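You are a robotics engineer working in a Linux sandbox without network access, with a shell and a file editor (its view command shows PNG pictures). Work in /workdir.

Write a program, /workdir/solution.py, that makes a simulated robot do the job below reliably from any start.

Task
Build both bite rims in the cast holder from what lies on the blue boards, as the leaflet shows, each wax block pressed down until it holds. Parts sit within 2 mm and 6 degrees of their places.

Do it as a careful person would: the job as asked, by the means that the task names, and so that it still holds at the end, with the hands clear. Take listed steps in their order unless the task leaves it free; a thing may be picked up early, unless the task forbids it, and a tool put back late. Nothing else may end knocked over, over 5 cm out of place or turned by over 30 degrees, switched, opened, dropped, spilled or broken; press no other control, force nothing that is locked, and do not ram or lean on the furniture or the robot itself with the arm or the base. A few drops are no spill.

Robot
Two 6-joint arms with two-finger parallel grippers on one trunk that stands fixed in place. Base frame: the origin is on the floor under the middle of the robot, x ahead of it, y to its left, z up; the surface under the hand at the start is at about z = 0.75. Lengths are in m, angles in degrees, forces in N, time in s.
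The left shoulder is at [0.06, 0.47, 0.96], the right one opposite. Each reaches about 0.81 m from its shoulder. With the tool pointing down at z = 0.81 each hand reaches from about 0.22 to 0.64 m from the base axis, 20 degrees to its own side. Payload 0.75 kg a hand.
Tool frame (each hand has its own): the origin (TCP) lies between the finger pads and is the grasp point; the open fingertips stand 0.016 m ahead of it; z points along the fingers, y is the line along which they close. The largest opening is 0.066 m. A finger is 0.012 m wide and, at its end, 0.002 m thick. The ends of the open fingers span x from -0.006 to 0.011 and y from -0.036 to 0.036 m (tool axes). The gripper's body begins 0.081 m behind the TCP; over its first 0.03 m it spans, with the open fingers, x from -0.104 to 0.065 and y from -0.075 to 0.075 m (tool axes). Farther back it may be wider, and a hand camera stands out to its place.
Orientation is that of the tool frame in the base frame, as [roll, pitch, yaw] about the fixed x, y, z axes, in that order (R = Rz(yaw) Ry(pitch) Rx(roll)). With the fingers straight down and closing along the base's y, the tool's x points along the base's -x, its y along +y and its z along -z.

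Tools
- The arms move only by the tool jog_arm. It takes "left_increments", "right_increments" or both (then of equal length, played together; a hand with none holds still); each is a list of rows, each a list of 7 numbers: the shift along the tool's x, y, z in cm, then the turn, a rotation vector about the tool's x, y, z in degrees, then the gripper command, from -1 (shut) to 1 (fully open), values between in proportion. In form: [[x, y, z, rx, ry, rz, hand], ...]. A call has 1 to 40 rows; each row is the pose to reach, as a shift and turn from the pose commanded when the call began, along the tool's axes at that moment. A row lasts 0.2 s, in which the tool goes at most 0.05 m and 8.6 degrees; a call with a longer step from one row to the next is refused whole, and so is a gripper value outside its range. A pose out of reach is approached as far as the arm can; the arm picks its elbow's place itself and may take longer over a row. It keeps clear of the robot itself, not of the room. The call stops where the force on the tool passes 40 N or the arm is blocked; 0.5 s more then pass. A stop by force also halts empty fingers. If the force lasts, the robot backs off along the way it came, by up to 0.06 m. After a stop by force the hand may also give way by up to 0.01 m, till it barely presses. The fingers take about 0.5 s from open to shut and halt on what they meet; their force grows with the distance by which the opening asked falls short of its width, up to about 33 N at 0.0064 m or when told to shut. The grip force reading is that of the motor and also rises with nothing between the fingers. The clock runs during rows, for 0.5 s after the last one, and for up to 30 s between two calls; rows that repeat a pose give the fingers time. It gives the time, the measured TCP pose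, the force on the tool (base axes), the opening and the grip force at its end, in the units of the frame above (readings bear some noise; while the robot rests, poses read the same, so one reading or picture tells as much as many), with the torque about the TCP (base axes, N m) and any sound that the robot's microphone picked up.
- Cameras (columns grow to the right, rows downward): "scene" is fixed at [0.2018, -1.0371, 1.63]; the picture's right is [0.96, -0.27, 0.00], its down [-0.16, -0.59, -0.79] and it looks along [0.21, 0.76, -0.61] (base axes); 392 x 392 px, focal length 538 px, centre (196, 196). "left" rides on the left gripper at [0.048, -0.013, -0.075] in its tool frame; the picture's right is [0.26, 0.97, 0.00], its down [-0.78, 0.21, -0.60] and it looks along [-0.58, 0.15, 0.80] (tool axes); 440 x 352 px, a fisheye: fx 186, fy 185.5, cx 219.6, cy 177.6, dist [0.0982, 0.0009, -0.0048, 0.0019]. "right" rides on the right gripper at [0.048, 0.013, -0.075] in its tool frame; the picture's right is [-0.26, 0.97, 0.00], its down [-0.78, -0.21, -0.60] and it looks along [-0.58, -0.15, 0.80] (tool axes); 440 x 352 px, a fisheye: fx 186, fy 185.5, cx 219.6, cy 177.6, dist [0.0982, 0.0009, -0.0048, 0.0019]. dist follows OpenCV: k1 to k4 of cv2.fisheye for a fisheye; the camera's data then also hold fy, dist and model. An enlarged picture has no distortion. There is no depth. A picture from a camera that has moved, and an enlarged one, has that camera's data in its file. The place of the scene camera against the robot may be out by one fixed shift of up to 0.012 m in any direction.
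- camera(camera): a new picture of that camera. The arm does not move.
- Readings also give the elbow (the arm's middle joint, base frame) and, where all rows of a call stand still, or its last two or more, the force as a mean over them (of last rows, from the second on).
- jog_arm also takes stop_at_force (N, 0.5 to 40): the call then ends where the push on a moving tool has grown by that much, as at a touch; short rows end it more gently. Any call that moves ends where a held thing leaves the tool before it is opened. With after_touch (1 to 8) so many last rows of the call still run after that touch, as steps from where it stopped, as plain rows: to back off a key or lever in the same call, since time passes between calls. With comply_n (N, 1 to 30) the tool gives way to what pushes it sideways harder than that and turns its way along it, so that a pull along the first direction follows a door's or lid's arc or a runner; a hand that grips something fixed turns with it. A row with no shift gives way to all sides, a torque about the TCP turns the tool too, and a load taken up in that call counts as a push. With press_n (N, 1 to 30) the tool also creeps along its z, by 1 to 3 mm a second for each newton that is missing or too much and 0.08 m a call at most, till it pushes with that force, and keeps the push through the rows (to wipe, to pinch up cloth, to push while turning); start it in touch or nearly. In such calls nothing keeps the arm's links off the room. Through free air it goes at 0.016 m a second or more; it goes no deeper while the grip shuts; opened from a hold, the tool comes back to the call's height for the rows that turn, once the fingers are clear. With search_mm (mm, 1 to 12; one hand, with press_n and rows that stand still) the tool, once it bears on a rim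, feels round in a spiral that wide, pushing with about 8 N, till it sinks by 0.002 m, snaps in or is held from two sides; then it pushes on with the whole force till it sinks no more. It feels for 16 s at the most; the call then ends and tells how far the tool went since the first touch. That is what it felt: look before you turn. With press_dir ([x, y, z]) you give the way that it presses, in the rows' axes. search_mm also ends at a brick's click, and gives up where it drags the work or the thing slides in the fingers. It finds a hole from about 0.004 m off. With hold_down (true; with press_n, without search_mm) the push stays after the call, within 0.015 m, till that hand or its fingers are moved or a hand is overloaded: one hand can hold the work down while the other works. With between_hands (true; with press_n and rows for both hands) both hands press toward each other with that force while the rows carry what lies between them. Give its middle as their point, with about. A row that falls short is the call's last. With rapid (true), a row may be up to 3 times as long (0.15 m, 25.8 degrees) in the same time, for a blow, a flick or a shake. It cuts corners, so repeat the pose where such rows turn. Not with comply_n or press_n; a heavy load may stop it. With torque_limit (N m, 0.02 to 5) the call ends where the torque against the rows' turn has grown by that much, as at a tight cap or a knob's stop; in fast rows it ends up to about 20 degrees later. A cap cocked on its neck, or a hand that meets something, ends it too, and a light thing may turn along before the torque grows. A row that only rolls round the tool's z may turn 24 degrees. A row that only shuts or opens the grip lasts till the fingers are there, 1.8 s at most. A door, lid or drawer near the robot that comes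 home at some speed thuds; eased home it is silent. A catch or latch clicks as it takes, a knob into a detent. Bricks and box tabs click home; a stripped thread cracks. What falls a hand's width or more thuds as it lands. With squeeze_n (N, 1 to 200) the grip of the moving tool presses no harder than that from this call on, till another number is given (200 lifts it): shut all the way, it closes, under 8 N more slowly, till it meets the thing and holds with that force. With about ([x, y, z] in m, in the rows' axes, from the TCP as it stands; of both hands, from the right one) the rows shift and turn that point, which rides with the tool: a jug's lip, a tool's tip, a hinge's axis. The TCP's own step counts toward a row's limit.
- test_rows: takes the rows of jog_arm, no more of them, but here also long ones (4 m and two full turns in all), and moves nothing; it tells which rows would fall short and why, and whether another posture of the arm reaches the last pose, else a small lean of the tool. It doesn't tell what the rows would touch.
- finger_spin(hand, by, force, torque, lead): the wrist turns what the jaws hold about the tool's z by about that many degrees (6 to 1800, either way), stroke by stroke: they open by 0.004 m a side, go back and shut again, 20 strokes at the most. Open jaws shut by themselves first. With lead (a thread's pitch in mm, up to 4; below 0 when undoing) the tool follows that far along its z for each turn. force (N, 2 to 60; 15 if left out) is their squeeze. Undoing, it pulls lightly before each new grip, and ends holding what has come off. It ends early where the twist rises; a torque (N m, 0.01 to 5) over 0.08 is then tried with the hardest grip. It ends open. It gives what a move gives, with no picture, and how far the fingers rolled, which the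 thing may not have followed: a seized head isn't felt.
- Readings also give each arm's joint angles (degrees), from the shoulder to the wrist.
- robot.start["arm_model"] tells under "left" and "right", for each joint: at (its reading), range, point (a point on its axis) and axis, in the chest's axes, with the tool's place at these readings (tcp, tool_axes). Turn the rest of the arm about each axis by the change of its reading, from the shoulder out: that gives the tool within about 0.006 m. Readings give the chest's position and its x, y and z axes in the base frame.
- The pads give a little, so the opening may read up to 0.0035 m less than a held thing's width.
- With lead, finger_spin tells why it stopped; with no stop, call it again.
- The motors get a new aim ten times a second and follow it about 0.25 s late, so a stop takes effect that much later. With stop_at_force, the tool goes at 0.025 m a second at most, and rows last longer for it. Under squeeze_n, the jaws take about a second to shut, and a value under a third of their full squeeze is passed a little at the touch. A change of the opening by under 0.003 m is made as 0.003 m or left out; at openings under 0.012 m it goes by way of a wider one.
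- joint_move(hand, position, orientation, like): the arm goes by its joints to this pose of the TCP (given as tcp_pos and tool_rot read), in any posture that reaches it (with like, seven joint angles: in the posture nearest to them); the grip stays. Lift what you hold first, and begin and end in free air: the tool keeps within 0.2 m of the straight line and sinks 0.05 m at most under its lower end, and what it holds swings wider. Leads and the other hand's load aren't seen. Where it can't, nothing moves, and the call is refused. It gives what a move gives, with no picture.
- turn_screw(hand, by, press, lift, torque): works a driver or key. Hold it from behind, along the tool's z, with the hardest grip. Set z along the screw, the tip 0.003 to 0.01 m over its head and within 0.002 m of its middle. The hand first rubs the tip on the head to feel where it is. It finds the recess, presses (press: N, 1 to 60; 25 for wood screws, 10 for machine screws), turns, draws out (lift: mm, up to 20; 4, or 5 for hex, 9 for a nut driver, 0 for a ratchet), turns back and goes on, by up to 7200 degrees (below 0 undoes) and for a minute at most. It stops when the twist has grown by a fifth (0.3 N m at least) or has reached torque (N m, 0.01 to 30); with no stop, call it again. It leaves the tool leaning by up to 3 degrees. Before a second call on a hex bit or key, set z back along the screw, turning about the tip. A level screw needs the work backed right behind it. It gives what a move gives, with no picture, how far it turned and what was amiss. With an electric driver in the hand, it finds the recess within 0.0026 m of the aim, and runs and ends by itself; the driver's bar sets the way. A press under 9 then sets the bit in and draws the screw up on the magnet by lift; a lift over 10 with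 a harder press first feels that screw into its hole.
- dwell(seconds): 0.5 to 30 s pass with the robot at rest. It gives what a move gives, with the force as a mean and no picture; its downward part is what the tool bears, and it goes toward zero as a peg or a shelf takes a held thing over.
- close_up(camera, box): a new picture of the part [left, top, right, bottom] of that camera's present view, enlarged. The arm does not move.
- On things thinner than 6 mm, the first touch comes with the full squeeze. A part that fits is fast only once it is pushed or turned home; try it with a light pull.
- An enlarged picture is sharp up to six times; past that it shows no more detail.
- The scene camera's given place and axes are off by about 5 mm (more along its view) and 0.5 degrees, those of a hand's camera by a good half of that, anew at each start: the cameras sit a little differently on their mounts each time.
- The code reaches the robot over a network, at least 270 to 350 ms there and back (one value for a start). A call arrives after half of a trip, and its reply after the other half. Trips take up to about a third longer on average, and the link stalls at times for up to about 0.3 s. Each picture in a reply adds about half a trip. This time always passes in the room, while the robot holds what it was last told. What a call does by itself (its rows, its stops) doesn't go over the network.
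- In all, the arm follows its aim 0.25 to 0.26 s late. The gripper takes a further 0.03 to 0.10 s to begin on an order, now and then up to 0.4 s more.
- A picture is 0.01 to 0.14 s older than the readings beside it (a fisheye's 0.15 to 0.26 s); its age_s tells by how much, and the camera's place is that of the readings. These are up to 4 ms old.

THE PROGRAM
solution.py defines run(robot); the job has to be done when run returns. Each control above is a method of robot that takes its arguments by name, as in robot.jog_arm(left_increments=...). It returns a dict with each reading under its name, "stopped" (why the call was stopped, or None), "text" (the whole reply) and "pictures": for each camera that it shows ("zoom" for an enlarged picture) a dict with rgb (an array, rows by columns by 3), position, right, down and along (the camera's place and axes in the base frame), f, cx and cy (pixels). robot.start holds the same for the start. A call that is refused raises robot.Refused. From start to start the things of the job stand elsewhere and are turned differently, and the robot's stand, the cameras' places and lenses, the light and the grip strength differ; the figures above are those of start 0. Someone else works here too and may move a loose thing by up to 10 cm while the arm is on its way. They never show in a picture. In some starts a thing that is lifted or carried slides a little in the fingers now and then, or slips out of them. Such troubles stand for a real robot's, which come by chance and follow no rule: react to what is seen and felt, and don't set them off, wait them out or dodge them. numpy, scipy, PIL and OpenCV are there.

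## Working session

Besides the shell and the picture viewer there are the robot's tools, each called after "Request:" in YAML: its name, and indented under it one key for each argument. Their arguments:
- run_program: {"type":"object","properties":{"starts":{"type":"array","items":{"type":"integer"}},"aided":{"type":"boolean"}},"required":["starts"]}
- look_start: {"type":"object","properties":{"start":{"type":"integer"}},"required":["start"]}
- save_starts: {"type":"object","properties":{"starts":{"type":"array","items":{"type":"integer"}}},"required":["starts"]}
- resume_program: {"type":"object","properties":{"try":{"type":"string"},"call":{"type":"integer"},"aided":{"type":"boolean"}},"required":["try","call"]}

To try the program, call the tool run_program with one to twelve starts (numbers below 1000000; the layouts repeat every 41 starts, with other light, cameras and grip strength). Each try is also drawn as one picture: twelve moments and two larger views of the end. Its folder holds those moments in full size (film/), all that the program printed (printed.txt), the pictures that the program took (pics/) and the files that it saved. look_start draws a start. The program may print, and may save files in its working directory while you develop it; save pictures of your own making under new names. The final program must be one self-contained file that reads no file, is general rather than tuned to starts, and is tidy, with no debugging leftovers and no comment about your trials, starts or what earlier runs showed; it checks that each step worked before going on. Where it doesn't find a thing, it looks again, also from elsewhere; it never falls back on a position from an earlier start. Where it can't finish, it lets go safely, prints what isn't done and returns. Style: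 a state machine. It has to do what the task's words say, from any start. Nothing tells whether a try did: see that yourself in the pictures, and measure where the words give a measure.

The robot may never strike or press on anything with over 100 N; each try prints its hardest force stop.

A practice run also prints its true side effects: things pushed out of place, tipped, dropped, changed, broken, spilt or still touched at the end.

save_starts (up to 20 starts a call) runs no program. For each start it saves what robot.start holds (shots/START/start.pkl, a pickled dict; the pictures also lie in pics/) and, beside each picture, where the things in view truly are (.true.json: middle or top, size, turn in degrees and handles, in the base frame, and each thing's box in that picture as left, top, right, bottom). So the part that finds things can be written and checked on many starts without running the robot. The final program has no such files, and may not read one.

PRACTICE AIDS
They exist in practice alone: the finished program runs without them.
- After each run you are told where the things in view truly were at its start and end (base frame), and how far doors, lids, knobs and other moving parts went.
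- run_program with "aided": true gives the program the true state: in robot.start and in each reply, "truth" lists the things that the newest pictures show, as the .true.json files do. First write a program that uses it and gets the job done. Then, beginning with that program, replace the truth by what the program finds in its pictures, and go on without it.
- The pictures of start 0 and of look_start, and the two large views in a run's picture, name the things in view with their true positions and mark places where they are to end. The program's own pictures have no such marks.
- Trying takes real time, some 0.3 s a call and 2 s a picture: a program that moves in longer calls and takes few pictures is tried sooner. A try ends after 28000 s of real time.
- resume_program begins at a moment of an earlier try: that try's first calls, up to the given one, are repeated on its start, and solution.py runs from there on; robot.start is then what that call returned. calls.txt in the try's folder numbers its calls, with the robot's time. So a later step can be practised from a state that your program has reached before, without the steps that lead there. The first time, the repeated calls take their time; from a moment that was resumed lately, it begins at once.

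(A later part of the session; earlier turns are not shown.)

Request:
run_program:
  starts: [4,7,10,14,9,19,1,6]
  aided: true

```text
start 4: the program ran to its end; ended at 1020 s after 424 calls; force stops 0; side effects: none; picture: runs/018_start4/film.png
truly, at the start (base frame, m): twin cast holder middle [0.546, -0.086, 0.758], turned 1.0 degrees; mint upper jaw cast middle [0.423, 0.201, 0.769], turned 40.0 degrees; upper baseplate middle [0.442, 0.104, 0.763], turned -109.0 degrees; yellow lower jaw cast middle [0.49, -0.477, 0.766], turned 128.0 degrees; lower baseplate middle [0.551, -0.259, 0.755], turned -30.0 degrees; curved wax block middle [0.336, 0.314, 0.756], turned 150.0 degrees; straight red wax block middle [0.295, 0.26, 0.756], turned 59.0 degrees; straight red wax block middle [0.378, -0.047, 0.756], turned -5.0 degrees; straight pink wax block middle [0.368, -0.116, 0.756], turned 143.0 degrees; straight pink wax block middle [0.55, -0.323, 0.756], turned -29.0 degrees; left bite rim board middle [0.426, 0.149, 0.754], turned -94.0 degrees; right bite rim board middle [0.415, -0.3, 0.754], turned -90.0 degrees; brass flame snuffer middle [0.577, 0.092, 0.756], turned -100.0 degrees; green mixing bowl middle [0.63, 0.26, 0.788], turned -90.0 degrees; plaster mixing spatula middle [0.683, 0.141, 0.755], turned -28.0 degrees
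truly, at the end (base frame, m): twin cast holder middle [0.546, -0.086, 0.758], turned 1.0 degrees; mint upper jaw cast middle [0.5, -0.087, 0.773], turned 1.0 degrees; upper baseplate middle [0.501, -0.089, 0.782], turned 0.0 degrees; yellow lower jaw cast middle [0.59, -0.085, 0.778], turned 2.0 degrees; lower baseplate middle [0.59, -0.082, 0.782], turned 2.0 degrees; curved wax block middle [0.501, -0.1, 0.793], turned 3.0 degrees; straight red wax block middle [0.52, -0.073, 0.793], turned -179.0 degrees; straight red wax block middle [0.481, -0.074, 0.793], turned 0.0 degrees; straight pink wax block middle [0.61, -0.073, 0.793], turned 1.0 degrees; straight pink wax block middle [0.571, -0.074, 0.793], turned 1.0 degrees; right bite rim board middle [0.415, -0.3, 0.754], turned -90.0 degrees; kitchen scale tare button middle [0.594, 0.375, 0.769], slid to -0.0 (shut 0.0, open 0.002); left bite rim board middle [0.426, 0.149, 0.754], turned -94.0 degrees; mint cast with wax rim middle [0.632, -0.638, 0.766], turned -88.0 degrees; green mixing bowl middle [0.63, 0.26, 0.788], turned -90.0 degrees; kitchen scale middle [0.68, 0.43, 0.759], turned -90.0 degrees
truly, parts that move: top bench drawer unit drawer slides from 0 (shut) to 495 (open) mm: 0 at the start, 0 to 0 on the way, 0 at the end; kitchen scale tare button slides from 0 (shut) to 2 (open) mm: -0 at the start, -0 to -0 on the way, -0 at the end; tooth case lid turns from 0 (shut) to 150 (open) degrees: -0 at the start, -0 to -0 on the way, -0 at the end; tooth case lid turns from 0 (shut) to 150 (open) degrees: -0 at the start, -0 to -0 on the way, -0 at the end; tooth case lid turns from 0 (shut) to 150 (open) degrees: -0 at the start, -0 to -0 on the way, -0 at the end; articulator upper arm turns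 from 0 (shut) to 115 (open) degrees: -0 at the start, -0 to -0 on the way, -0 at the end
Both bite rims are built.
calls 425 cpu 99

start 7: the program ran to its end; ended at 868 s after 401 calls; force stops 1, the hardest at 42 N; side effects: none; picture: runs/018_start7/film.png
truly, at the start (base frame, m): twin cast holder middle [0.418, 0.129, 0.758], turned -43.0 degrees; mint upper jaw cast middle [0.305, 0.455, 0.769], turned -49.0 degrees; upper baseplate middle [0.248, 0.143, 0.755], turned -180.0 degrees; yellow lower jaw cast middle [0.276, 0.226, 0.771], turned -175.0 degrees; lower baseplate middle [0.455, -0.184, 0.755], turned 93.0 degrees; curved wax block middle [0.213, 0.374, 0.762], turned 80.0 degrees; straight red wax block middle [0.389, 0.505, 0.756], turned 101.0 degrees; straight red wax block middle [0.209, 0.263, 0.756], turned 151.0 degrees; straight pink wax block middle [0.389, -0.145, 0.764], turned 164.0 degrees; straight pink wax block middle [0.232, 0.053, 0.756], turned -50.0 degrees; right bite rim board middle [0.304, -0.112, 0.754], turned -90.0 degrees; left bite rim board middle [0.315, 0.35, 0.754], turned -90.0 degrees; yellow note middle [0.642, -0.232, 1.027], turned -90.0 degrees; brass flame snuffer middle [0.477, 0.292, 0.756], turned -100.0 degrees; black phone middle [0.663, -0.08, 0.829], turned -46.0 degrees; white plastic dish middle [0.655, -0.214, 1.067], turned -90.0 degrees
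truly, at the end (base frame, m): twin cast holder middle [0.418, 0.129, 0.758], turned -43.0 degrees; mint upper jaw cast middle [0.385, 0.16, 0.773], turned -43.0 degrees; upper baseplate middle [0.383, 0.159, 0.782], turned -44.0 degrees; yellow lower jaw cast middle [0.45, 0.099, 0.778], turned -43.0 degrees; lower baseplate middle [0.453, 0.101, 0.782], turned -43.0 degrees; curved wax block middle [0.376, 0.151, 0.793], turned -42.0 degrees; straight red wax block middle [0.38, 0.184, 0.793], turned -44.0 degrees; straight red wax block middle [0.408, 0.157, 0.793], turned -43.0 degrees; straight pink wax block middle [0.473, 0.094, 0.793], turned 137.0 degrees; straight pink wax block middle [0.444, 0.121, 0.793], turned -42.0 degrees; left bite rim board middle [0.315, 0.349, 0.754], turned -90.0 degrees; green mixing bowl middle [0.53, 0.46, 0.788], turned -90.0 degrees; kitchen scale tare button middle [0.494, 0.575, 0.769], slid to -0.0 (shut 0.0, open 0.002); mint cast with wax rim middle [0.533, -0.437, 0.766], turned -88.0 degrees; cream note middle [0.635, -0.428, 1.012], turned -90.0 degrees; steel wax spatula middle [0.527, -0.576, 0.754], turned 94.0 degrees
truly, parts that move: kitchen scale tare button slides from 0 (shut) to 2 (open) mm: -0 at the start, -0 to -0 on the way, -0 at the end; tooth case lid turns from 0 (shut) to 150 (open) degrees: -0 at the start, -0 to -0 on the way, -0 at the end; articulator upper arm turns from 0 (shut) to 115 (open) degrees: -0 at the start, -0 to -0 on the way, -0 at the end
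Setback in grasp: the left arm was stopped: stopped in row 9 (left hand): the force on the tool passed its limit at 42 N (the readings are from after the stop); the commanded pose is now the measured one
Both bite rims are built.
calls 402 cpu 107

start 10: the program ran to its end; ended at 847 s after 385 calls; force stops 0; side effects: none; picture: runs/018_start10/film.png
truly, at the start (base frame, m): twin cast holder middle [0.485, -0.013, 0.758], turned -84.0 degrees; mint upper jaw cast middle [0.436, 0.377, 0.761], turned -176.0 degrees; upper baseplate middle [0.368, 0.171, 0.763], turned 55.0 degrees; yellow lower jaw cast middle [0.644, -0.177, 0.766], turned -143.0 degrees; lower baseplate middle [0.344, -0.157, 0.763], turned 12.0 degrees; curved wax block middle [0.36, -0.044, 0.756], turned -154.0 degrees; straight red wax block middle [0.487, 0.258, 0.764], turned 26.0 degrees; straight red wax block middle [0.376, 0.015, 0.756], turned -93.0 degrees; straight pink wax block middle [0.342, 0.054, 0.756], turned 117.0 degrees; straight pink wax block middle [0.316, -0.357, 0.755], turned -122.0 degrees; left bite rim board middle [0.421, 0.204, 0.754], turned -91.0 degrees; brass flame snuffer middle [0.577, 0.142, 0.756], turned -100.0 degrees; right bite rim board middle [0.405, -0.247, 0.754], turned -90.0 degrees; green mixing bowl middle [0.63, 0.31, 0.788], turned -90.0 degrees; kitchen scale tare button middle [0.594, 0.425, 0.769], slid to -0.0 (shut 0.0, open 0.002); plaster mixing spatula middle [0.683, 0.191, 0.755], turned -28.0 degrees
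truly, at the end (base frame, m): twin cast holder middle [0.485, -0.013, 0.758], turned -84.0 degrees; mint upper jaw cast middle [0.481, 0.033, 0.773], turned -84.0 degrees; upper baseplate middle [0.478, 0.033, 0.782], turned -84.0 degrees; yellow lower jaw cast middle [0.49, -0.058, 0.778], turned -84.0 degrees; lower baseplate middle [0.494, -0.057, 0.782], turned -84.0 degrees; curved wax block middle [0.468, 0.032, 0.793], turned -83.0 degrees; straight red wax block middle [0.496, 0.015, 0.793], turned 95.0 degrees; straight red wax block middle [0.492, 0.054, 0.793], turned -84.0 degrees; straight pink wax block middle [0.5, -0.037, 0.793], turned 95.0 degrees; straight pink wax block middle [0.504, -0.076, 0.793], turned 97.0 degrees; right bite rim board middle [0.405, -0.247, 0.754], turned -90.0 degrees; kitchen scale tare button middle [0.594, 0.425, 0.769], slid to -0.0 (shut 0.0, open 0.002); left bite rim board middle [0.421, 0.204, 0.754], turned -91.0 degrees; green mixing bowl middle [0.63, 0.31, 0.788], turned -90.0 degrees; mint cast with wax rim middle [0.633, -0.587, 0.766], turned -88.0 degrees; beige note middle [0.743, -0.497, 1.012], turned -90.0 degrees
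truly, parts that move: kitchen scale tare button slides from 0 (shut) to 2 (open) mm: -0 at the start, -0 to -0 on the way, -0 at the end; top bench drawer unit drawer slides from 0 (shut) to 495 (open) mm: 0 at the start, 0 to 0 on the way, 0 at the end; tooth case lid turns from 0 (shut) to 150 (open) degrees: -0 at the start, -0 to -0 on the way, -0 at the end; articulator upper arm turns from 0 (shut) to 115 (open) degrees: -0 at the start, -0 to -0 on the way, -0 at the end; second bench drawer unit drawer slides from 0 (shut) to 495 (open) mm: 0 at the start, 0 to 0 on the way, 0 at the end
Setback in approach: the mint cast is not where it was expected
Both bite rims are built.
calls 386 cpu 93

start 14: the program ran to its end; ended at 1195 s after 575 calls; force stops 0; side effects: none; picture: runs/018_start14/film.png
truly, at the start (base frame, m): twin cast holder middle [0.542, 0.06, 0.758], turned 155.0 degrees; mint upper jaw cast middle [0.497, 0.416, 0.769], turned 7.0 degrees; upper baseplate middle [0.464, 0.28, 0.763], turned 59.0 degrees; yellow lower jaw cast middle [0.404, -0.1, 0.774], turned -57.0 degrees; lower baseplate middle [0.545, -0.218, 0.763], turned 113.0 degrees; curved wax block middle [0.35, 0.012, 0.756], turned 59.0 degrees; straight red wax block middle [0.387, 0.313, 0.764], turned 169.0 degrees; straight red wax block middle [0.404, 0.072, 0.756], turned 122.0 degrees; straight pink wax block middle [0.331, -0.195, 0.756], turned -71.0 degrees; straight pink wax block middle [0.464, -0.316, 0.756], turned -43.0 degrees; left bite rim board middle [0.443, 0.323, 0.754], turned -90.0 degrees; brass flame snuffer middle [0.577, 0.242, 0.756], turned -100.0 degrees; right bite rim board middle [0.463, -0.146, 0.754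], turned -92.0 degrees; plaster mixing spatula middle [0.683, 0.291, 0.755], turned -28.0 degrees; green mixing bowl middle [0.63, 0.41, 0.788], turned -90.0 degrees
truly, at the end (base frame, m): twin cast holder middle [0.542, 0.06, 0.758], turned 155.0 degrees; mint upper jaw cast middle [0.582, 0.04, 0.773], turned 155.0 degrees; upper baseplate middle [0.583, 0.041, 0.782], turned 156.0 degrees; yellow lower jaw cast middle [0.501, 0.079, 0.778], turned 155.0 degrees; lower baseplate middle [0.499, 0.076, 0.782], turned 155.0 degrees; curved wax block middle [0.587, 0.051, 0.793], turned 153.0 degrees; straight red wax block middle [0.594, 0.019, 0.793], turned 157.0 degrees; straight red wax block middle [0.559, 0.035, 0.793], turned 155.0 degrees; straight pink wax block middle [0.514, 0.061, 0.793], turned 156.0 degrees; straight pink wax block middle [0.478, 0.077, 0.793], turned -25.0 degrees; left bite rim board middle [0.443, 0.323, 0.754], turned -91.0 degrees; green mixing bowl middle [0.63, 0.41, 0.788], turned -90.0 degrees; mint cast with wax rim middle [0.633, -0.487, 0.766], turned -88.0 degrees; brass flame snuffer middle [0.577, 0.242, 0.756], turned -100.0 degrees; steel wax spatula middle [0.627, -0.626, 0.754], turned 94.0 degrees; cream note middle [0.735, -0.478, 1.012], turned -90.0 degrees
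truly, parts that move: top bench drawer unit drawer slides from 0 (shut) to 495 (open) mm: 0 at the start, 0 to 0 on the way, 0 at the end; tooth case lid turns from 0 (shut) to 150 (open) degrees: -0 at the start, -0 to -0 on the way, -0 at the end; tooth case lid turns from 0 (shut) to 150 (open) degrees: -0 at the start, -0 to -0 on the way, -0 at the end; articulator upper arm turns from 0 (shut) to 115 (open) degrees: -0 at the start, -0 to -0 on the way, -0 at the end; kitchen scale tare button slides from 0 (shut) to 2 (open) mm: -0 at the start, -0 to -0 on the way, -0 at the end; second bench drawer unit drawer slides from 0 (shut) to 495 (open) mm: 0 at the start, 0 to 0 on the way, 0 at the end
Setback in lower: the yellow cast does not go down
Setback in lower: the yellow cast does not go down
Setback in lower: the yellow cast does not go down
Both bite rims are built.
calls 576 cpu 112

start 9: the program ran to its end; ended at 1017 s after 447 calls; force stops 0; side effects: none; picture: runs/018_start9/film.png
truly, at the start (base frame, m): twin cast holder middle [0.522, 0.054, 0.758], turned 157.0 degrees; mint upper jaw cast middle [0.357, 0.473, 0.761], turned 0.0 degrees; upper baseplate middle [0.483, 0.484, 0.755], turned 128.0 degrees; yellow lower jaw cast middle [0.331, -0.107, 0.773], turned 19.0 degrees; lower baseplate middle [0.393, -0.305, 0.761], turned -167.0 degrees; curved wax block middle [0.376, 0.235, 0.764], turned 146.0 degrees; straight red wax block middle [0.377, 0.025, 0.756], turned 80.0 degrees; straight red wax block middle [0.31, 0.208, 0.76], turned 100.0 degrees; straight pink wax block middle [0.349, 0.117, 0.756], turned -124.0 degrees; straight pink wax block middle [0.512, -0.137, 0.764], turned -148.0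 degrees; left bite rim board middle [0.415, 0.3, 0.754], turned -90.0 degrees; brass flame snuffer middle [0.577, 0.242, 0.756], turned -100.0 degrees; right bite rim board middle [0.43, -0.2, 0.754], turned -91.0 degrees; plaster mixing spatula middle [0.683, 0.291, 0.755], turned -28.0 degrees; green mixing bowl middle [0.63, 0.41, 0.788], turned -90.0 degrees
truly, at the end (base frame, m): twin cast holder middle [0.522, 0.054, 0.758], turned 157.0 degrees; mint upper jaw cast middle [0.563, 0.036, 0.773], turned 158.0 degrees; upper baseplate middle [0.564, 0.038, 0.782], turned 158.0 degrees; yellow lower jaw cast middle [0.48, 0.071, 0.778], turned 158.0 degrees; lower baseplate middle [0.479, 0.068, 0.782], turned 157.0 degrees; curved wax block middle [0.568, 0.048, 0.793], turned 156.0 degrees; straight red wax block middle [0.54, 0.031, 0.793], turned 157.0 degrees; straight red wax block middle [0.576, 0.017, 0.793], turned 158.0 degrees; straight pink wax block middle [0.494, 0.053, 0.793], turned -23.0 degrees; straight pink wax block middle [0.458, 0.068, 0.793], turned 157.0 degrees; left bite rim board middle [0.415, 0.3, 0.754], turned -90.0 degrees; kitchen scale tare button middle [0.594, 0.525, 0.769], slid to -0.0 (shut 0.0, open 0.002); right bite rim board middle [0.434, -0.197, 0.754], turned -91.0 degrees; green mixing bowl middle [0.63, 0.41, 0.788], turned -90.0 degrees; mint cast with wax rim middle [0.633, -0.487, 0.766], turned -88.0 degrees; brass flame snuffer middle [0.577, 0.242, 0.756], turned -100.0 degrees
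truly, parts that move: kitchen scale tare button slides from 0 (shut) to 2 (open) mm: -0 at the start, -0 to -0 on the way, -0 at the end; top bench drawer unit drawer slides from 0 (shut) to 495 (open) mm: 0 at the start, 0 to 0 on the way, 0 at the end; tooth case lid turns from 0 (shut) to 150 (open) degrees: -0 at the start, -0 to -0 on the way, -0 at the end; articulator upper arm turns from 0 (shut) to 115 (open) degrees: -0 at the start, -0 to -0 on the way, -0 at the end; second bench drawer unit drawer slides from 0 (shut) to 495 (open) mm: 0 at the start, 0 to 0 on the way, 0 at the end
Both bite rims are built.
calls 448 cpu 93

start 19: the program ran to its end; ended at 1012 s after 422 calls; force stops 0; side effects: none; picture: runs/018_start19/film.png
truly, at the start (base frame, m): twin cast holder middle [0.569, -0.033, 0.758], turned -40.0 degrees; mint upper jaw cast middle [0.412, -0.018, 0.761], turned -58.0 degrees; upper baseplate middle [0.498, 0.249, 0.763], turned -178.0 degrees; yellow lower jaw cast middle [0.417, -0.181, 0.774], turned -99.0 degrees; lower baseplate middle [0.457, -0.361, 0.762], turned 126.0 degrees; curved wax block middle [0.546, 0.156, 0.764], turned 177.0 degrees; straight red wax block middle [0.586, 0.263, 0.756], turned 79.0 degrees; straight red wax block middle [0.418, 0.063, 0.756], turned -158.0 degrees; straight pink wax block middle [0.597, -0.208, 0.756], turned -137.0 degrees; straight pink wax block middle [0.479, -0.28, 0.764], turned 155.0 degrees; right bite rim board middle [0.465, -0.259, 0.754], turned -94.0 degrees; left bite rim board middle [0.465, 0.2, 0.754], turned -90.0 degrees
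truly, at the end (base frame, m): twin cast holder middle [0.569, -0.033, 0.758], turned -40.0 degrees; mint upper jaw cast middle [0.534, -0.004, 0.773], turned -40.0 degrees; upper baseplate middle [0.533, -0.005, 0.782], turned -41.0 degrees; yellow lower jaw cast middle [0.604, -0.062, 0.778], turned -38.0 degrees; lower baseplate middle [0.605, -0.059, 0.782], turned -40.0 degrees; curved wax block middle [0.526, -0.013, 0.793], turned -41.0 degrees; straight red wax block middle [0.558, -0.007, 0.793], turned -39.0 degrees; straight red wax block middle [0.529, 0.019, 0.793], turned -44.0 degrees; straight pink wax block middle [0.595, -0.041, 0.793], turned -44.0 degrees; straight pink wax block middle [0.626, -0.066, 0.793], turned 142.0 degrees; right bite rim board middle [0.465, -0.259, 0.754], turned -94.0 degrees; left bite rim board middle [0.465, 0.2, 0.754], turned -90.0 degrees; kitchen scale tare button middle [0.644, 0.425, 0.769], slid to -0.0 (shut 0.0, open 0.002)
truly, parts that move: kitchen scale tare button slides from 0 (shut) to 2 (open) mm: -0 at the start, -0 to -0 on the way, -0 at the end; top bench drawer unit drawer slides from 0 (shut) to 495 (open) mm: 0 at the start, 0 to 0 on the way, 0 at the end; tooth case lid turns from 0 (shut) to 150 (open) degrees: -0 at the start, -0 to -0 on the way, -0 at the end; articulator upper arm turns from 0 (shut) to 115 (open) degrees: -0 at the start, -0 to -0 on the way, -0 at the end
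Setback in press: the first pink block does not take hold
Both bite rims are built.
calls 423 cpu 120

start 1: the program ran to its end; ended at 1013 s after 479 calls; force stops 0; side effects: none; picture: runs/018_start1/film.png
truly, at the start (base frame, m): twin cast holder middle [0.524, 0.006, 0.758], turned 148.0 degrees; mint upper jaw cast middle [0.362, 0.286, 0.769], turned 99.0 degrees; upper baseplate middle [0.362, 0.404, 0.755], turned 12.0 degrees; yellow lower jaw cast middle [0.369, -0.26, 0.774], turned 21.0 degrees; lower baseplate middle [0.487, -0.303, 0.763], turned -118.0 degrees; curved wax block middle [0.475, 0.155, 0.762], turned 41.0 degrees; straight red wax block middle [0.445, 0.402, 0.756], turned 80.0 degrees; straight red wax block middle [0.31, 0.006, 0.756], turned 178.0 degrees; straight pink wax block middle [0.495, -0.105, 0.756], turned -80.0 degrees; straight pink wax block middle [0.374, 0.126, 0.756], turned 68.0 degrees; right bite rim board middle [0.409, -0.238, 0.754], turned -91.0 degrees; left bite rim board middle [0.406, 0.257, 0.754], turned -88.0 degrees; brass flame snuffer middle [0.577, 0.192, 0.756], turned -100.0 degrees
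truly, at the end (base frame, m): twin cast holder middle [0.524, 0.006, 0.758], turned 148.0 degrees; mint upper jaw cast middle [0.561, -0.019, 0.773], turned 147.0 degrees; upper baseplate middle [0.561, -0.017, 0.782], turned 147.0 degrees; yellow lower jaw cast middle [0.485, 0.03, 0.778], turned 147.0 degrees; lower baseplate middle [0.483, 0.027, 0.782], turned 147.0 degrees; curved wax block middle [0.567, -0.008, 0.793], turned 146.0 degrees; straight red wax block middle [0.569, -0.041, 0.793], turned -32.0 degrees; straight red wax block middle [0.537, -0.02, 0.793], turned 147.0 degrees; straight pink wax block middle [0.462, 0.031, 0.793], turned -33.0 degrees; straight pink wax block middle [0.495, 0.01, 0.793], turned -33.0 degrees; left bite rim board middle [0.406, 0.26, 0.754], turned -88.0 degrees; right bite rim board middle [0.41, -0.238, 0.754], turned -91.0 degrees; kitchen scale tare button middle [0.594, 0.475, 0.769], slid to -0.0 (shut 0.0, open 0.002); green mixing bowl middle [0.63, 0.36, 0.788], turned -90.0 degrees; mint cast with wax rim middle [0.633, -0.537, 0.766], turned -88.0 degrees; cream note middle [0.735, -0.528, 1.012], turned -90.0 degrees
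truly, parts that move: kitchen scale tare button slides from 0 (shut) to 2 (open) mm: -0 at the start, -0 to -0 on the way, -0 at the end; top bench drawer unit drawer slides from 0 (shut) to 495 (open) mm: 0 at the start, 0 to 0 on the way, 0 at the end; articulator upper arm turns from 0 (shut) to 115 (open) degrees: -0 at the start, -0 to -0 on the way, -0 at the end; second bench drawer unit drawer slides from 0 (shut) to 495 (open) mm: 0 at the start, 0 to 0 on the way, 0 at the end; tooth case lid turns from 0 (shut) to 150 (open) degrees: -0 at the start, -0 to -0 on the way, -0 at the end; tooth case lid turns from 0 (shut) to 150 (open) degrees: -0 at the start, -0 to -0 on the way, -0 at the end; tooth case lid turns from 0 (shut) to 150 (open) degrees: -0 at the start, -0 to -0 on the way, -0 at the end
Both bite rims are built.
calls 480 cpu 108

start 6: the program ran to its end; ended at 1766 s after 810 calls; force stops 0; side effects: none; picture: runs/018_start6/film.png
truly, at the start (base frame, m): twin cast holder middle [0.535, -0.006, 0.758], turned 156.0 degrees; mint upper jaw cast middle [0.502, 0.433, 0.761], turned -144.0 degrees; upper baseplate middle [0.362, 0.239, 0.763], turned -31.0 degrees; yellow lower jaw cast middle [0.33, -0.045, 0.766], turned -158.0 degrees; lower baseplate middle [0.335, -0.125, 0.762], turned -173.0 degrees; curved wax block middle [0.511, 0.343, 0.761], turned -180.0 degrees; straight red wax block middle [0.332, 0.165, 0.764], turned -76.0 degrees; straight red wax block middle [0.423, 0.26, 0.764], turned -1.0 degrees; straight pink wax block middle [0.322, 0.027, 0.756], turned 120.0 degrees; straight pink wax block middle [0.49, -0.231, 0.764], turned -86.0 degrees; left bite rim board middle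 [0.418, 0.239, 0.754], turned -85.0 degrees; right bite rim board middle [0.408, -0.232, 0.754], turned -93.0 degrees; brass flame snuffer middle [0.577, 0.192, 0.756], turned -100.0 degrees; green mixing bowl middle [0.63, 0.36, 0.788], turned -90.0 degrees; plaster mixing spatula middle [0.683, 0.241, 0.755], turned -28.0 degrees; kitchen scale tare button middle [0.594, 0.475, 0.769], slid to -0.0 (shut 0.0, open 0.002)
truly, at the end (base frame, m): twin cast holder middle [0.536, -0.006, 0.758], turned 156.0 degrees; mint upper jaw cast middle [0.577, -0.025, 0.773], turned 156.0 degrees; upper baseplate middle [0.579, -0.023, 0.782], turned 156.0 degrees; yellow lower jaw cast middle [0.33, -0.045, 0.766], turned -158.0 degrees; lower baseplate middle [0.334, -0.125, 0.762], turned -173.0 degrees; curved wax block middle [0.583, -0.013, 0.793], turned 155.0 degrees; straight red wax block middle [0.43, -0.208, 0.764], turned 0.0 degrees; straight pink wax block middle [0.322, 0.027, 0.756], turned 120.0 degrees; straight pink wax block middle [0.49, -0.231, 0.764], turned -86.0 degrees; right bite rim board middle [0.408, -0.232, 0.754], turned -93.0 degrees; left bite rim board middle [0.418, 0.239, 0.754], turned -85.0 degrees; kitchen scale tare button middle [0.594, 0.475, 0.769], slid to -0.0 (shut 0.0, open 0.002); green mixing bowl middle [0.63, 0.36, 0.788], turned -90.0 degrees; mint cast with wax rim middle [0.632, -0.538, 0.766], turned -88.0 degrees; cream note middle [0.735, -0.528, 1.012], turned -90.0 degrees; beige note middle [0.743, -0.447, 1.012], turned -90.0 degrees
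truly, parts that move: kitchen scale tare button slides from 0 (shut) to 2 (open) mm: -0 at the start, -0 to -0 on the way, -0 at the end; articulator upper arm turns from 0 (shut) to 115 (open) degrees: -0 at the start, -0 to -0 on the way, -0 at the end; top bench drawer unit drawer slides from 0 (shut) to 495 (open) mm: 0 at the start, 0 to 0 on the way, 0 at the end
Setback in align: the upper baseplate is not where it was expected
Setback in approach: the first red block is not where it was expected
Setback in align: the upper baseplate is not where it was expected
Setback in grasp: the fingers have not closed on the upper baseplate
Setback in choose: the upper baseplate has not been found
Setback in approach: the upper baseplate is not where it was expected
Setback in choose: the upper baseplate has not been found
Setback in choose: the upper baseplate has not been found
Setback in approach: the upper baseplate is not where it was expected
Setback in choose: the upper baseplate has not been found
Setback in choose: the upper baseplate has not been found
Setback in approach: the upper baseplate is not where it was expected
Setback in choose: the upper baseplate has not been found
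Setback in choose: the upper baseplate has not been found
Not done: upper baseplate, first red block, second red block, yellow cast, lower baseplate, first pink block, second pink block
calls 811 cpu 145
```

```bash
cd /workdir; grep -n "" runs/018_start6/trace.txt | sed -n 1,140p | cut -c1-210
```

```text
1:  26   77 calibrated [ 2.2  0.8  1.3  1.7  1.1  1.1] err[ 0.7 -2.0  0.0] yaw  0.2 tilt 0.0/0.0
2:  91  179   found mint cast err[ 1.3 -0.3  2.9] yaw  0.1 tilt 0.4/0.0 0.57@503,432
3:  91  179   found upper baseplate err[ 1.5 -2.3 -1.4] yaw  0.1 tilt 3.6/0.0 0.65@363,236 0.67@363,236
4:  91  179   found curved block err[ 0.1 -2.1  3.1] yaw  2.4 tilt 22.0/22.0 0.68@511,340 0.65@512,341
5:  91  179   found first red block err[ 2.2 -2.7 -0.0] yaw  0.4 tilt 9.2/0.0 0.52@332,161 0.61@334,162 0.55@425,257 0.57@332,162
6:  91  179   found second red block err[ 2.1 -2.7 -3.0] yaw  0.4 tilt 9.3/0.0 0.52@332,161 0.61@334,162 0.55@425,257 0.57@332,162
7:  91  179   found yellow cast err[ 0.9 -1.9  0.8] yaw -0.2 tilt 0.8/0.0 0.78@330,-46 0.67@329,-47 0.67@331,-46 0.72@330,-47
8:  91  179   found lower baseplate err[ 0.3 -2.8 -1.8] yaw  0.6 tilt 16.2/16.0 0.64@335,-127 0.63@335,-127
9:  91  179   found first pink block err[-0.0 -2.8  3.6] yaw  0.3 tilt 0.3/0.0 0.65@322,23 0.64@321,22 0.54@489,-233 0.52@490,-229 0.62@323,25 0.69@321,24
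10:  91  179   found second pink block err[-0.1 -2.4  2.3] yaw -0.3 tilt 0.9/0.0 0.65@322,23 0.64@321,22 0.54@489,-233 0.52@490,-229 0.62@323,25 0.69@321,24
11:  91  179   hold mint cast left w 57 lean 48 q [ -23.3   32.8  122.1   97.7   39.5 -144.6] cost 7.8+14.0
12:  93  186     obs *65 65 s [70]  err[ 2.1 -1.8  2.1] yaw  0.0 tilt 0.6/0.0
13:  95  190     obs *62 63 s [67]  err[ 2.2 -1.5  1.8] yaw  0.0 tilt 0.9/0.0
14:  97  194     grip 0.0 -> 56.2
15:  99  196     obs 60 59 *60 60 s [64]  err[ 2.7 -2.3  1.1] yaw  0.5 tilt 1.3/0.0 held [ 0.2 -0.0  0.8 -0.0 -0.1 -0.0]
16: 101  204     obs *61 62 s [66, 71]  err[ 0.4 -1.8 -0.8] yaw -0.5 tilt 0.3/1.0 miss [ 2.3  1.7 38.9 -0.2 -0.5 -0.4] H err[ 0.4 -1.9 -0.3] 
17: 103  207     obs *56 56 s [62, 58]  err[ 0.1 -1.7 -0.2] yaw  0.2 tilt 0.4/0.0 miss [ 0.6 -0.5  6.7  0.1  0.4  0.0] H err[ 0.3 -2.1 -0.2] 
18: 107  214     settle 3 calls [-0.2  0.4  1.1  0.0  0.1  0.1]
19: 108  214     obs *55 55 s [62, 63]  err[ 0.1 -2.1  0.3] yaw  0.3 tilt 0.1/1.0 miss [ 0.4 -0.1  8.2 -0.0 -0.1  0.1] H err[ 0.3 -2.1 -0.2] 
20: 111  218     press 1 [-7.35, 9.65, 8.91]
21: 112  220     grip 66.0 -> 65.9
22: 114  223     obs *60 60 s [65, 67]  err[ 0.2 -2.0  0.8] yaw  0.4 tilt 0.3/0.0 miss [-0.8  0.5  0.0  0.0  0.1  0.1] H err[ 0.6 -2.1  0.4] 
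23: 114  223 done release mint cast [577.3 -27.1 773.8]
24: 114  223   hold upper baseplate left w 16 lean -41 q [-45.9  51.1  75.2  10.5  93.9  16.4] cost 6.8+16.7
25: 116  232     obs *72 71 s [77]  err[ 0.9 -1.2 -2.2] yaw  1.0 tilt 0.1/0.0
26: 118  237     obs *66 67 s [71]  err[ 0.6 -2.0 -1.1] yaw  0.6 tilt 0.1/0.0
27: 120  241     settle 1 calls [-0.7  0.8  0.0 -0.0  0.1 -0.0]
28: 121  243     grip 0.0 -> 16.4
29: 123  245     obs 73 72 *73 76 s [79]  err[ 0.8 -2.7  0.0] yaw  0.1 tilt 5.9/7.0 held [-3.5 -0.9 -1.8 -6.0 -0.7 -2.2]
30: 126  261     obs *77 77 s [81, 0, 78]  err[-0.1 -1.6 -0.4] yaw  0.5 tilt 1.7/2.0 miss [-0.8  0.3 42.7  1.6 -0.5 -0.5] H err[ 0.1 -2.2 -0.3] 
31: 129  267     settle 2 calls [ 0.1 -0.6 -0.1  0.4 -0.6 -0.5]
32: 130  267     obs *78 77 s [81, 0, 70]  err[ 0.3 -1.5 -0.1] yaw  0.7 tilt 1.1/0.0 miss [-0.1  0.3  9.4 -0.8  0.5  0.0] H err[ 0.2 -2.2 -0.8] 
33: 133  272     press 1 [-6.35, 6.48, 7.1]
34: 134  273     grip 24.5 -> 24.6
35: 136  276     obs *79 79 s [83, 27, 76]  err[-0.0 -1.6  0.3] yaw  0.3 tilt 0.2/0.0 miss [-0.4 -0.2  0.4 -0.1  0.2 -0.2] H err[ 0.5 -1.8 -0.2] 
36: 136  276 done release upper baseplate [578.0 -24.6 781.9]
37: 136  276   hold curved block left w 10 lean 29 q [ -5.1  31.2 115.2 -76.7  23.8  78.9] cost 3.3+10.7
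38: 138  288     obs 22 *70 s [77] A err[ 1.4 -1.9  1.9] yaw  1.6 tilt 22.6/22.0
39: 138  288   hold curved block left w 10 lean -15 q [  -4.9   34.7  102.9  -38.9   37.9 -137.0] cost 0.5+17.2
40: 140  300     obs 31 *73 s [77] A err[ 1.5 -1.8  0.6] yaw  2.0 tilt 23.4/22.0
41: 142  305     obs 22 *72 s [77] A err[ 2.0 -2.0  0.5] yaw  2.4 tilt 23.2/22.0
42: 144  309     grip 0.0 -> 10.5
43: 146  311     obs 27 24 29 *61 s [66] A err[ 1.5 -2.0  0.7] yaw -1.0 tilt 22.7/23.0 held [ 1.6 -1.4  2.6  6.5 25.4  3.4]
44: 146  311   stage [ 480.0  310.0  764.0] 120 0
45: 148  320     obs 49 *54 s [61] A err[ 0.5 -0.5 -1.5] yaw -1.7 tilt 4.3/1.0 held [ 0.8 -0.8  5.2  2.9 22.5  4.4]
46: 151  325     grip 19.5 -> 20.3
47: 153  328     obs *52 60 s [60]  err[ 1.0 -1.5 -0.1] yaw  0.2 tilt 0.3/0.0
48: 153  328 done set_down curved block [ 480.0  308.5  763.9]
49: 153  328   hold curved block left w 10 lean -40 q [ -6.7  30.6 119.3 -82.3  30.5 -51.0] cost 2.4+6.8
50: 155  336     obs *72 72 s [77]  err[ 1.5 -2.3  0.1] yaw  0.1 tilt 0.2/0.0
51: 157  342     obs *69 70 s [75]  err[ 1.7 -2.5  0.2] yaw  0.3 tilt 0.3/0.0
52: 160  347     settle 2 calls [ 0.8 -0.6  1.2 -0.4 -0.1  0.0]
53: 161  349     grip 0.0 -> 10.5
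54: 163  351     obs *69 64 69 69 s [74]  err[ 2.0 -2.0 -0.5] yaw  0.2 tilt 2.6/2.0 held [-1.9 -0.5  1.8 -9.9  0.3  8.4]
55: 163  351   stage [ 470.0  220.0  764.0] -120 0
56: 166  365     obs *52 53 s [58]  err[ 0.3 -2.9  0.3] yaw  1.0 tilt 1.6/2.0 held [ -2.3   0.6   4.3 -11.9  -1.1   9.2]
57: 168  368     settle 1 calls [-0.2  0.0 -0.1  0.8 -1.3 -0.4]
58: 170  372     grip 19.5 -> 19.5
59: 172  374     obs *70 69 s [75]  err[ 0.3 -2.7  0.4] yaw  0.1 tilt 0.0/0.0
60: 172  374 done set_down curved block [ 469.3  219.3  764.4]
61: 172  374   hold curved block left w 10 lean -40 q [-48.7  47.4  82.1  42.5  69.7  52.3] cost 2.4+9.8
62: 174  381     obs *71 70 s [75]  err[ 0.7 -3.0  0.4] yaw  0.0 tilt 0.1/0.0
63: 176  386     obs *65 66 s [71]  err[ 0.8 -3.2 -0.0] yaw -0.2 tilt 0.2/0.0
64: 180  393     settle 3 calls [ 0.5 -0.4  1.3 -0.3  1.1  0.4]
65: 181  395     grip 0.0 -> 11.3
66: 183  397     obs *57 56 57 56 s [63]  err[ 0.8 -2.3  0.3] yaw -0.3 tilt 1.0/1.0 held [-3.2 -1.1 -0.0 -4.0  0.5  2.9]
67: 185  405     obs *67 67 s [72, 79, 77]  err[ 0.3 -1.1  0.3] yaw -0.4 tilt 7.1/9.0 miss [-3.2  1.6 48.8  0.1  7.2 10.0] H err[ 0.4 -1.6 -0.4] 
68: 190  414     settle 4 calls [-0.2  0.5  0.1 -1.2  1.1 -0.4]
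69: 191  414     obs *64 64 s [69, 80, 74]  err[-0.7 -1.7 -0.0] yaw  0.1 tilt 4.0/6.0 miss [ 0.9 -2.4  3.2  3.6 -1.4 -0.4] H err[ 0.2 -1.6 -0.0] 
70: 195  421     settle 3 calls [-0.4  0.7 -0.1 -0.1 -0.6  0.3]
71: 196  421     obs *64 65 s [69, 82, 72]  err[-0.3 -1.7  0.4] yaw  0.6 tilt 0.3/3.0 miss [ 0.4  0.9  2.6  0.1  0.3 -0.2] H err[ 0.4 -1.6 -0.0] 
72: 198  424     settle 1 calls [-0.0  0.3 -0.9 -0.3 -0.2  0.4]
73: 199  424     obs *65 65 s [70, 77, 74]  err[ 0.4 -1.8 -0.3] yaw  0.1 tilt 0.6/3.0 miss [ 0.4 -0.5  1.9  0.5  0.4 -0.0] H err[ 0.6 -1.7 -0.1] 
74: 203  431    !! heard: snap
75: 204  432     press 4 [15.71, -16.34, 19.76]
76: 205  434     grip 19.5 -> 19.5
77: 207  436     obs *74 76 s [80, 44, 67]  err[-0.6 -1.3 -2.2] yaw  0.5 tilt 0.1/0.0 miss [-4.1  2.1  6.1 -0.0 -0.1  0.6] H err[-0.1 -1.7 -0.3] 
78: 207  436 done release curved block [583.4 -18.3 792.7]
79: 207  436   hold first red block left w 10 lean -7 q [-47.6  36.3  93.9  -0.6  61.2 -60.0] cost 0.0+26.9
80: 209  447     obs *67 67 46 48 s [69] A err[ 1.4 -2.9  0.1] yaw  0.1 tilt 0.0/0.0
81: 211  451     obs *63 62 s [66] A err[ 1.3 -2.5 -0.2] yaw  0.4 tilt 0.2/0.0
82: 212  454     settle 1 calls [-0.5 -0.7 -1.1  0.1  0.0  0.1]
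83: 214  457     grip 0.0 -> 9.0
84: 216  459     obs 64 *65 65 65 s [70] A err[ 0.6 -2.4 -1.1] yaw  0.5 tilt 0.5/1.0 held [-0.6  0.1  0.6 -0.0 -0.3 -1.0]
85: 216  459   stage [ 360.0   70.0  756.0] 120 0
86: 218  465     obs *66 67 s [70] A err[ 0.8 -2.9 -0.2] yaw -0.3 tilt 0.3/1.0 held [-0.6  0.0  0.5 -0.0 -0.5 -0.6]
87: 221  470     grip 19.0 -> 18.7
88: 223  473     obs *68 68 39 37 s [71]  err[ 0.5 -2.7 -0.2] yaw -0.3 tilt 0.0/0.0
89: 223  473 done set_down first red block [ 360.5   70.3  755.8]
90: 223  473   hold first red block right w 10 lean -32 q [  67.6   52.2   70.3  -35.0   37.3 -118.8] cost 1.4+18.4
91: 227  493     obs *73 71 48 40 s [77]  err[ 0.3 -3.1 -0.4] yaw -0.3 tilt 0.3/0.0
92: 229  498     obs *75 71 s [78]  err[ 0.3 -2.9 -0.7] yaw -0.2 tilt 0.1/0.0
93: 231  502     grip 0.0 -> 9.0
94: 233  504     obs 59 59 *60 58 s [65]  err[ 0.8 -2.2 -1.2] yaw -0.6 tilt 0.3/0.0 held [ 0.2 -0.1  0.3 -0.1 -0.0  0.7]
95: 237  525     obs *51 58 s [56, 2, 75]  err[ 0.2 -1.1  0.2] yaw -0.8 tilt 0.1/0.0 miss [-0.4  0.4 39.2  0.0 -0.1  0.2] H err[-0.1 -1.8  0.0] 
96: 237  525   XX observe the upper baseplate is not where it was expected
97: 239  528 done recover first red block [586.5 -48.7 833.0]
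98: 239  528   stage [ 430.0 -210.0  764.0] 0 0
99: 242  544     obs *62 58 s [67]  err[ 1.2 -2.8 -0.0] yaw -1.2 tilt 0.6/1.0 held [ 0.1 -0.2  0.5 -0.1  0.0  0.8]
100: 245  550     grip 19.0 -> 18.7
101: 247  552     obs *67 65 45 46 s [71]  err[ 1.1 -2.1  0.5] yaw -0.5 tilt 0.1/0.0
102: 247  552 done set_down first red block [ 430.1 -210.1  764.5]
103: 252  562     obs *8 10 s [21, 65, 65]  err[-3.9  1.4 -7.8] yaw -1.9 tilt 0.0/0.0 miss [ 1.0  1.3  0.0  0.0  0.0  0.9] H err[ 0.5 -1.8  0.0] 
104: 252  562   XX observe the upper baseplate is not where it was expected
105: 254  567     obs *13 14 s [25, 55, 69]  err[-3.9  1.4 -7.8] yaw -1.9 tilt 0.0/0.0 miss [ 1.0  1.3  0.0  0.0  0.0  0.9] H err[ 0.5 -1.8  0.0] 
106: 254  567   XX observe the upper baseplate is not where it was expected
107: 256  572     obs *48 39 s [57, 56, 62]  err[-1.8  2.9 -9.2] yaw -0.3 tilt 0.4/0.0 miss [-1.0 -0.8 -1.0 -0.3  0.5  2.0] H err[ 0.5 -1.3 -0.3] 
108: 256  572 done review first red block [ 430.1 -210.1  764.5]
109: 256  572   hold first red block right w 10 lean -40 q [  18.6   34.7  110.0   63.4   43.4   55.1] cost 2.4+16.3
110: 259  591     obs *-3 -3 -5 -3 s [0]  err[ 96.1 -26.1   0.5] yaw -3.5 tilt 0.1/0.0
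111: 259  591   XX observe the first red block is not where it was expected
112: 261  594 done recover first red block [ 430.1 -210.1  764.5]
113: 264  600 done search first red block [ 331.8 -184.3  757.5]
114: 264  600   hold first red block right w 24 lean -3 q [  46.2   25.8  113.9    0.4   36.7 -138.2] cost 8.0+37.7
115: 266  609     obs *66 66 43 42 s [70]  err[ 0.7 -2.7 -0.3] yaw -0.4 tilt 0.2/0.0
116: 266  609   hold first red block right w 10 lean -32 q [  31.2   25.5  124.9   64.5   32.0   59.0] cost 1.4+18.4
117: 269  627     obs *67 67 48 38 s [73]  err[ 0.9 -2.5  0.3] yaw -0.2 tilt 0.4/0.0
118: 271  631     obs *69 66 s [73]  err[ 1.3 -2.3  0.4] yaw -0.3 tilt 0.1/0.0
119: 273  635     settle 1 calls [ 0.3  0.1  0.0  1.0  0.8 -0.1]
120: 274  637     grip 0.0 -> 9.0
121: 276  639     obs 66 66 *67 69 s [72]  err[ 0.9 -1.9 -0.1] yaw -0.4 tilt 0.3/0.0 held [ 0.1 -0.1 -0.0 -0.6 -1.0 -0.5]
122: 278  647     obs *50 53 s [55, 13, 72]  err[ 1.0 -1.2  0.2] yaw  0.3 tilt 0.2/0.0 miss [-1.4  4.4 39.0 -0.1 -0.1 -1.2] H err[ 0.7 -1.6  0.2] 
123: 285  660     settle 6 calls [-0.5  1.2 -0.0  0.6  0.2  0.2]
124: 286  660     obs *48 50 s [54, 34, 77]  err[ 0.9 -1.5  0.1] yaw -0.0 tilt 0.6/1.0 miss [-1.1 -2.7 14.8 -0.4 -0.5  3.7] H err[ 0.6 -2.0  0.2] 
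125: 288  663     settle 1 calls [-0.2  0.0  1.6  0.2 -0.5  0.2]
126: 289  663     obs *50 53 s [59, 15, 76]  err[ 0.5 -2.6 -1.1] yaw  0.5 tilt 0.5/0.0 miss [ 0.2 -0.1 16.9 -0.2  0.4  0.2] H err[ 0.6 -2.0  0.0] 
127: 289  663   XX observe the upper baseplate is not where it was expected
128: 291  667 done recover first red block [583.9 -47.1 836.9]
129: 291  667   stage [ 430.0 -210.0  764.0] 0 0
130: 294  682     obs *60 58 s [65]  err[ 0.5 -2.4 -0.4] yaw -0.1 tilt 0.3/0.0 held [ -1.9  -0.1  -1.4 -96.4   0.7 151.5]
131: 297  688     grip 19.0 -> 18.7
132: 299  690     obs *62 63 41 44 s [66]  err[ 1.4 -2.3  0.6] yaw  0.3 tilt 0.1/0.0
133: 299  690 done set_down first red block [ 431.4 -210.3  764.6]
134: 304  700     obs *12 12 s [23, 32, 71]  err[-3.4  0.6  0.2] yaw -1.1 tilt 0.0/0.0 miss [ 4.1 -1.0  0.0  0.0  0.0 -2.7] H err[ 0.5 -1.7  0.0] 
135: 304  700   XX observe the upper baseplate is not where it was expected
136: 306  705     obs *10 10 s [22, 33, 70]  err[-3.4  0.6  0.2] yaw -1.1 tilt 0.0/0.0 miss [ 4.1 -1.0  0.0  0.0  0.0 -2.7] H err[ 0.5 -1.7  0.0] 
137: 306  705   XX observe the upper baseplate is not where it was expected
138: 308  711     obs *8 10 s [20, 52, 72]  err[-3.4  0.6  0.2] yaw -1.1 tilt 0.0/0.0 miss [ 4.1 -1.0  0.0  0.0  0.0 -2.7] H err[ 0.5 -1.7  0.0] 
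139: 308  711   XX observe the upper baseplate is not where it was expected
140: 311  723     obs *37 39 s [48, 36, 78]  err[-4.5  0.6  1.0] yaw -0.0 tilt 0.4/0.0 miss [ 5.1 -0.6  0.5  0.5  0.3 -2.1] H err[ 0.6 -1.5  0.4] 
```

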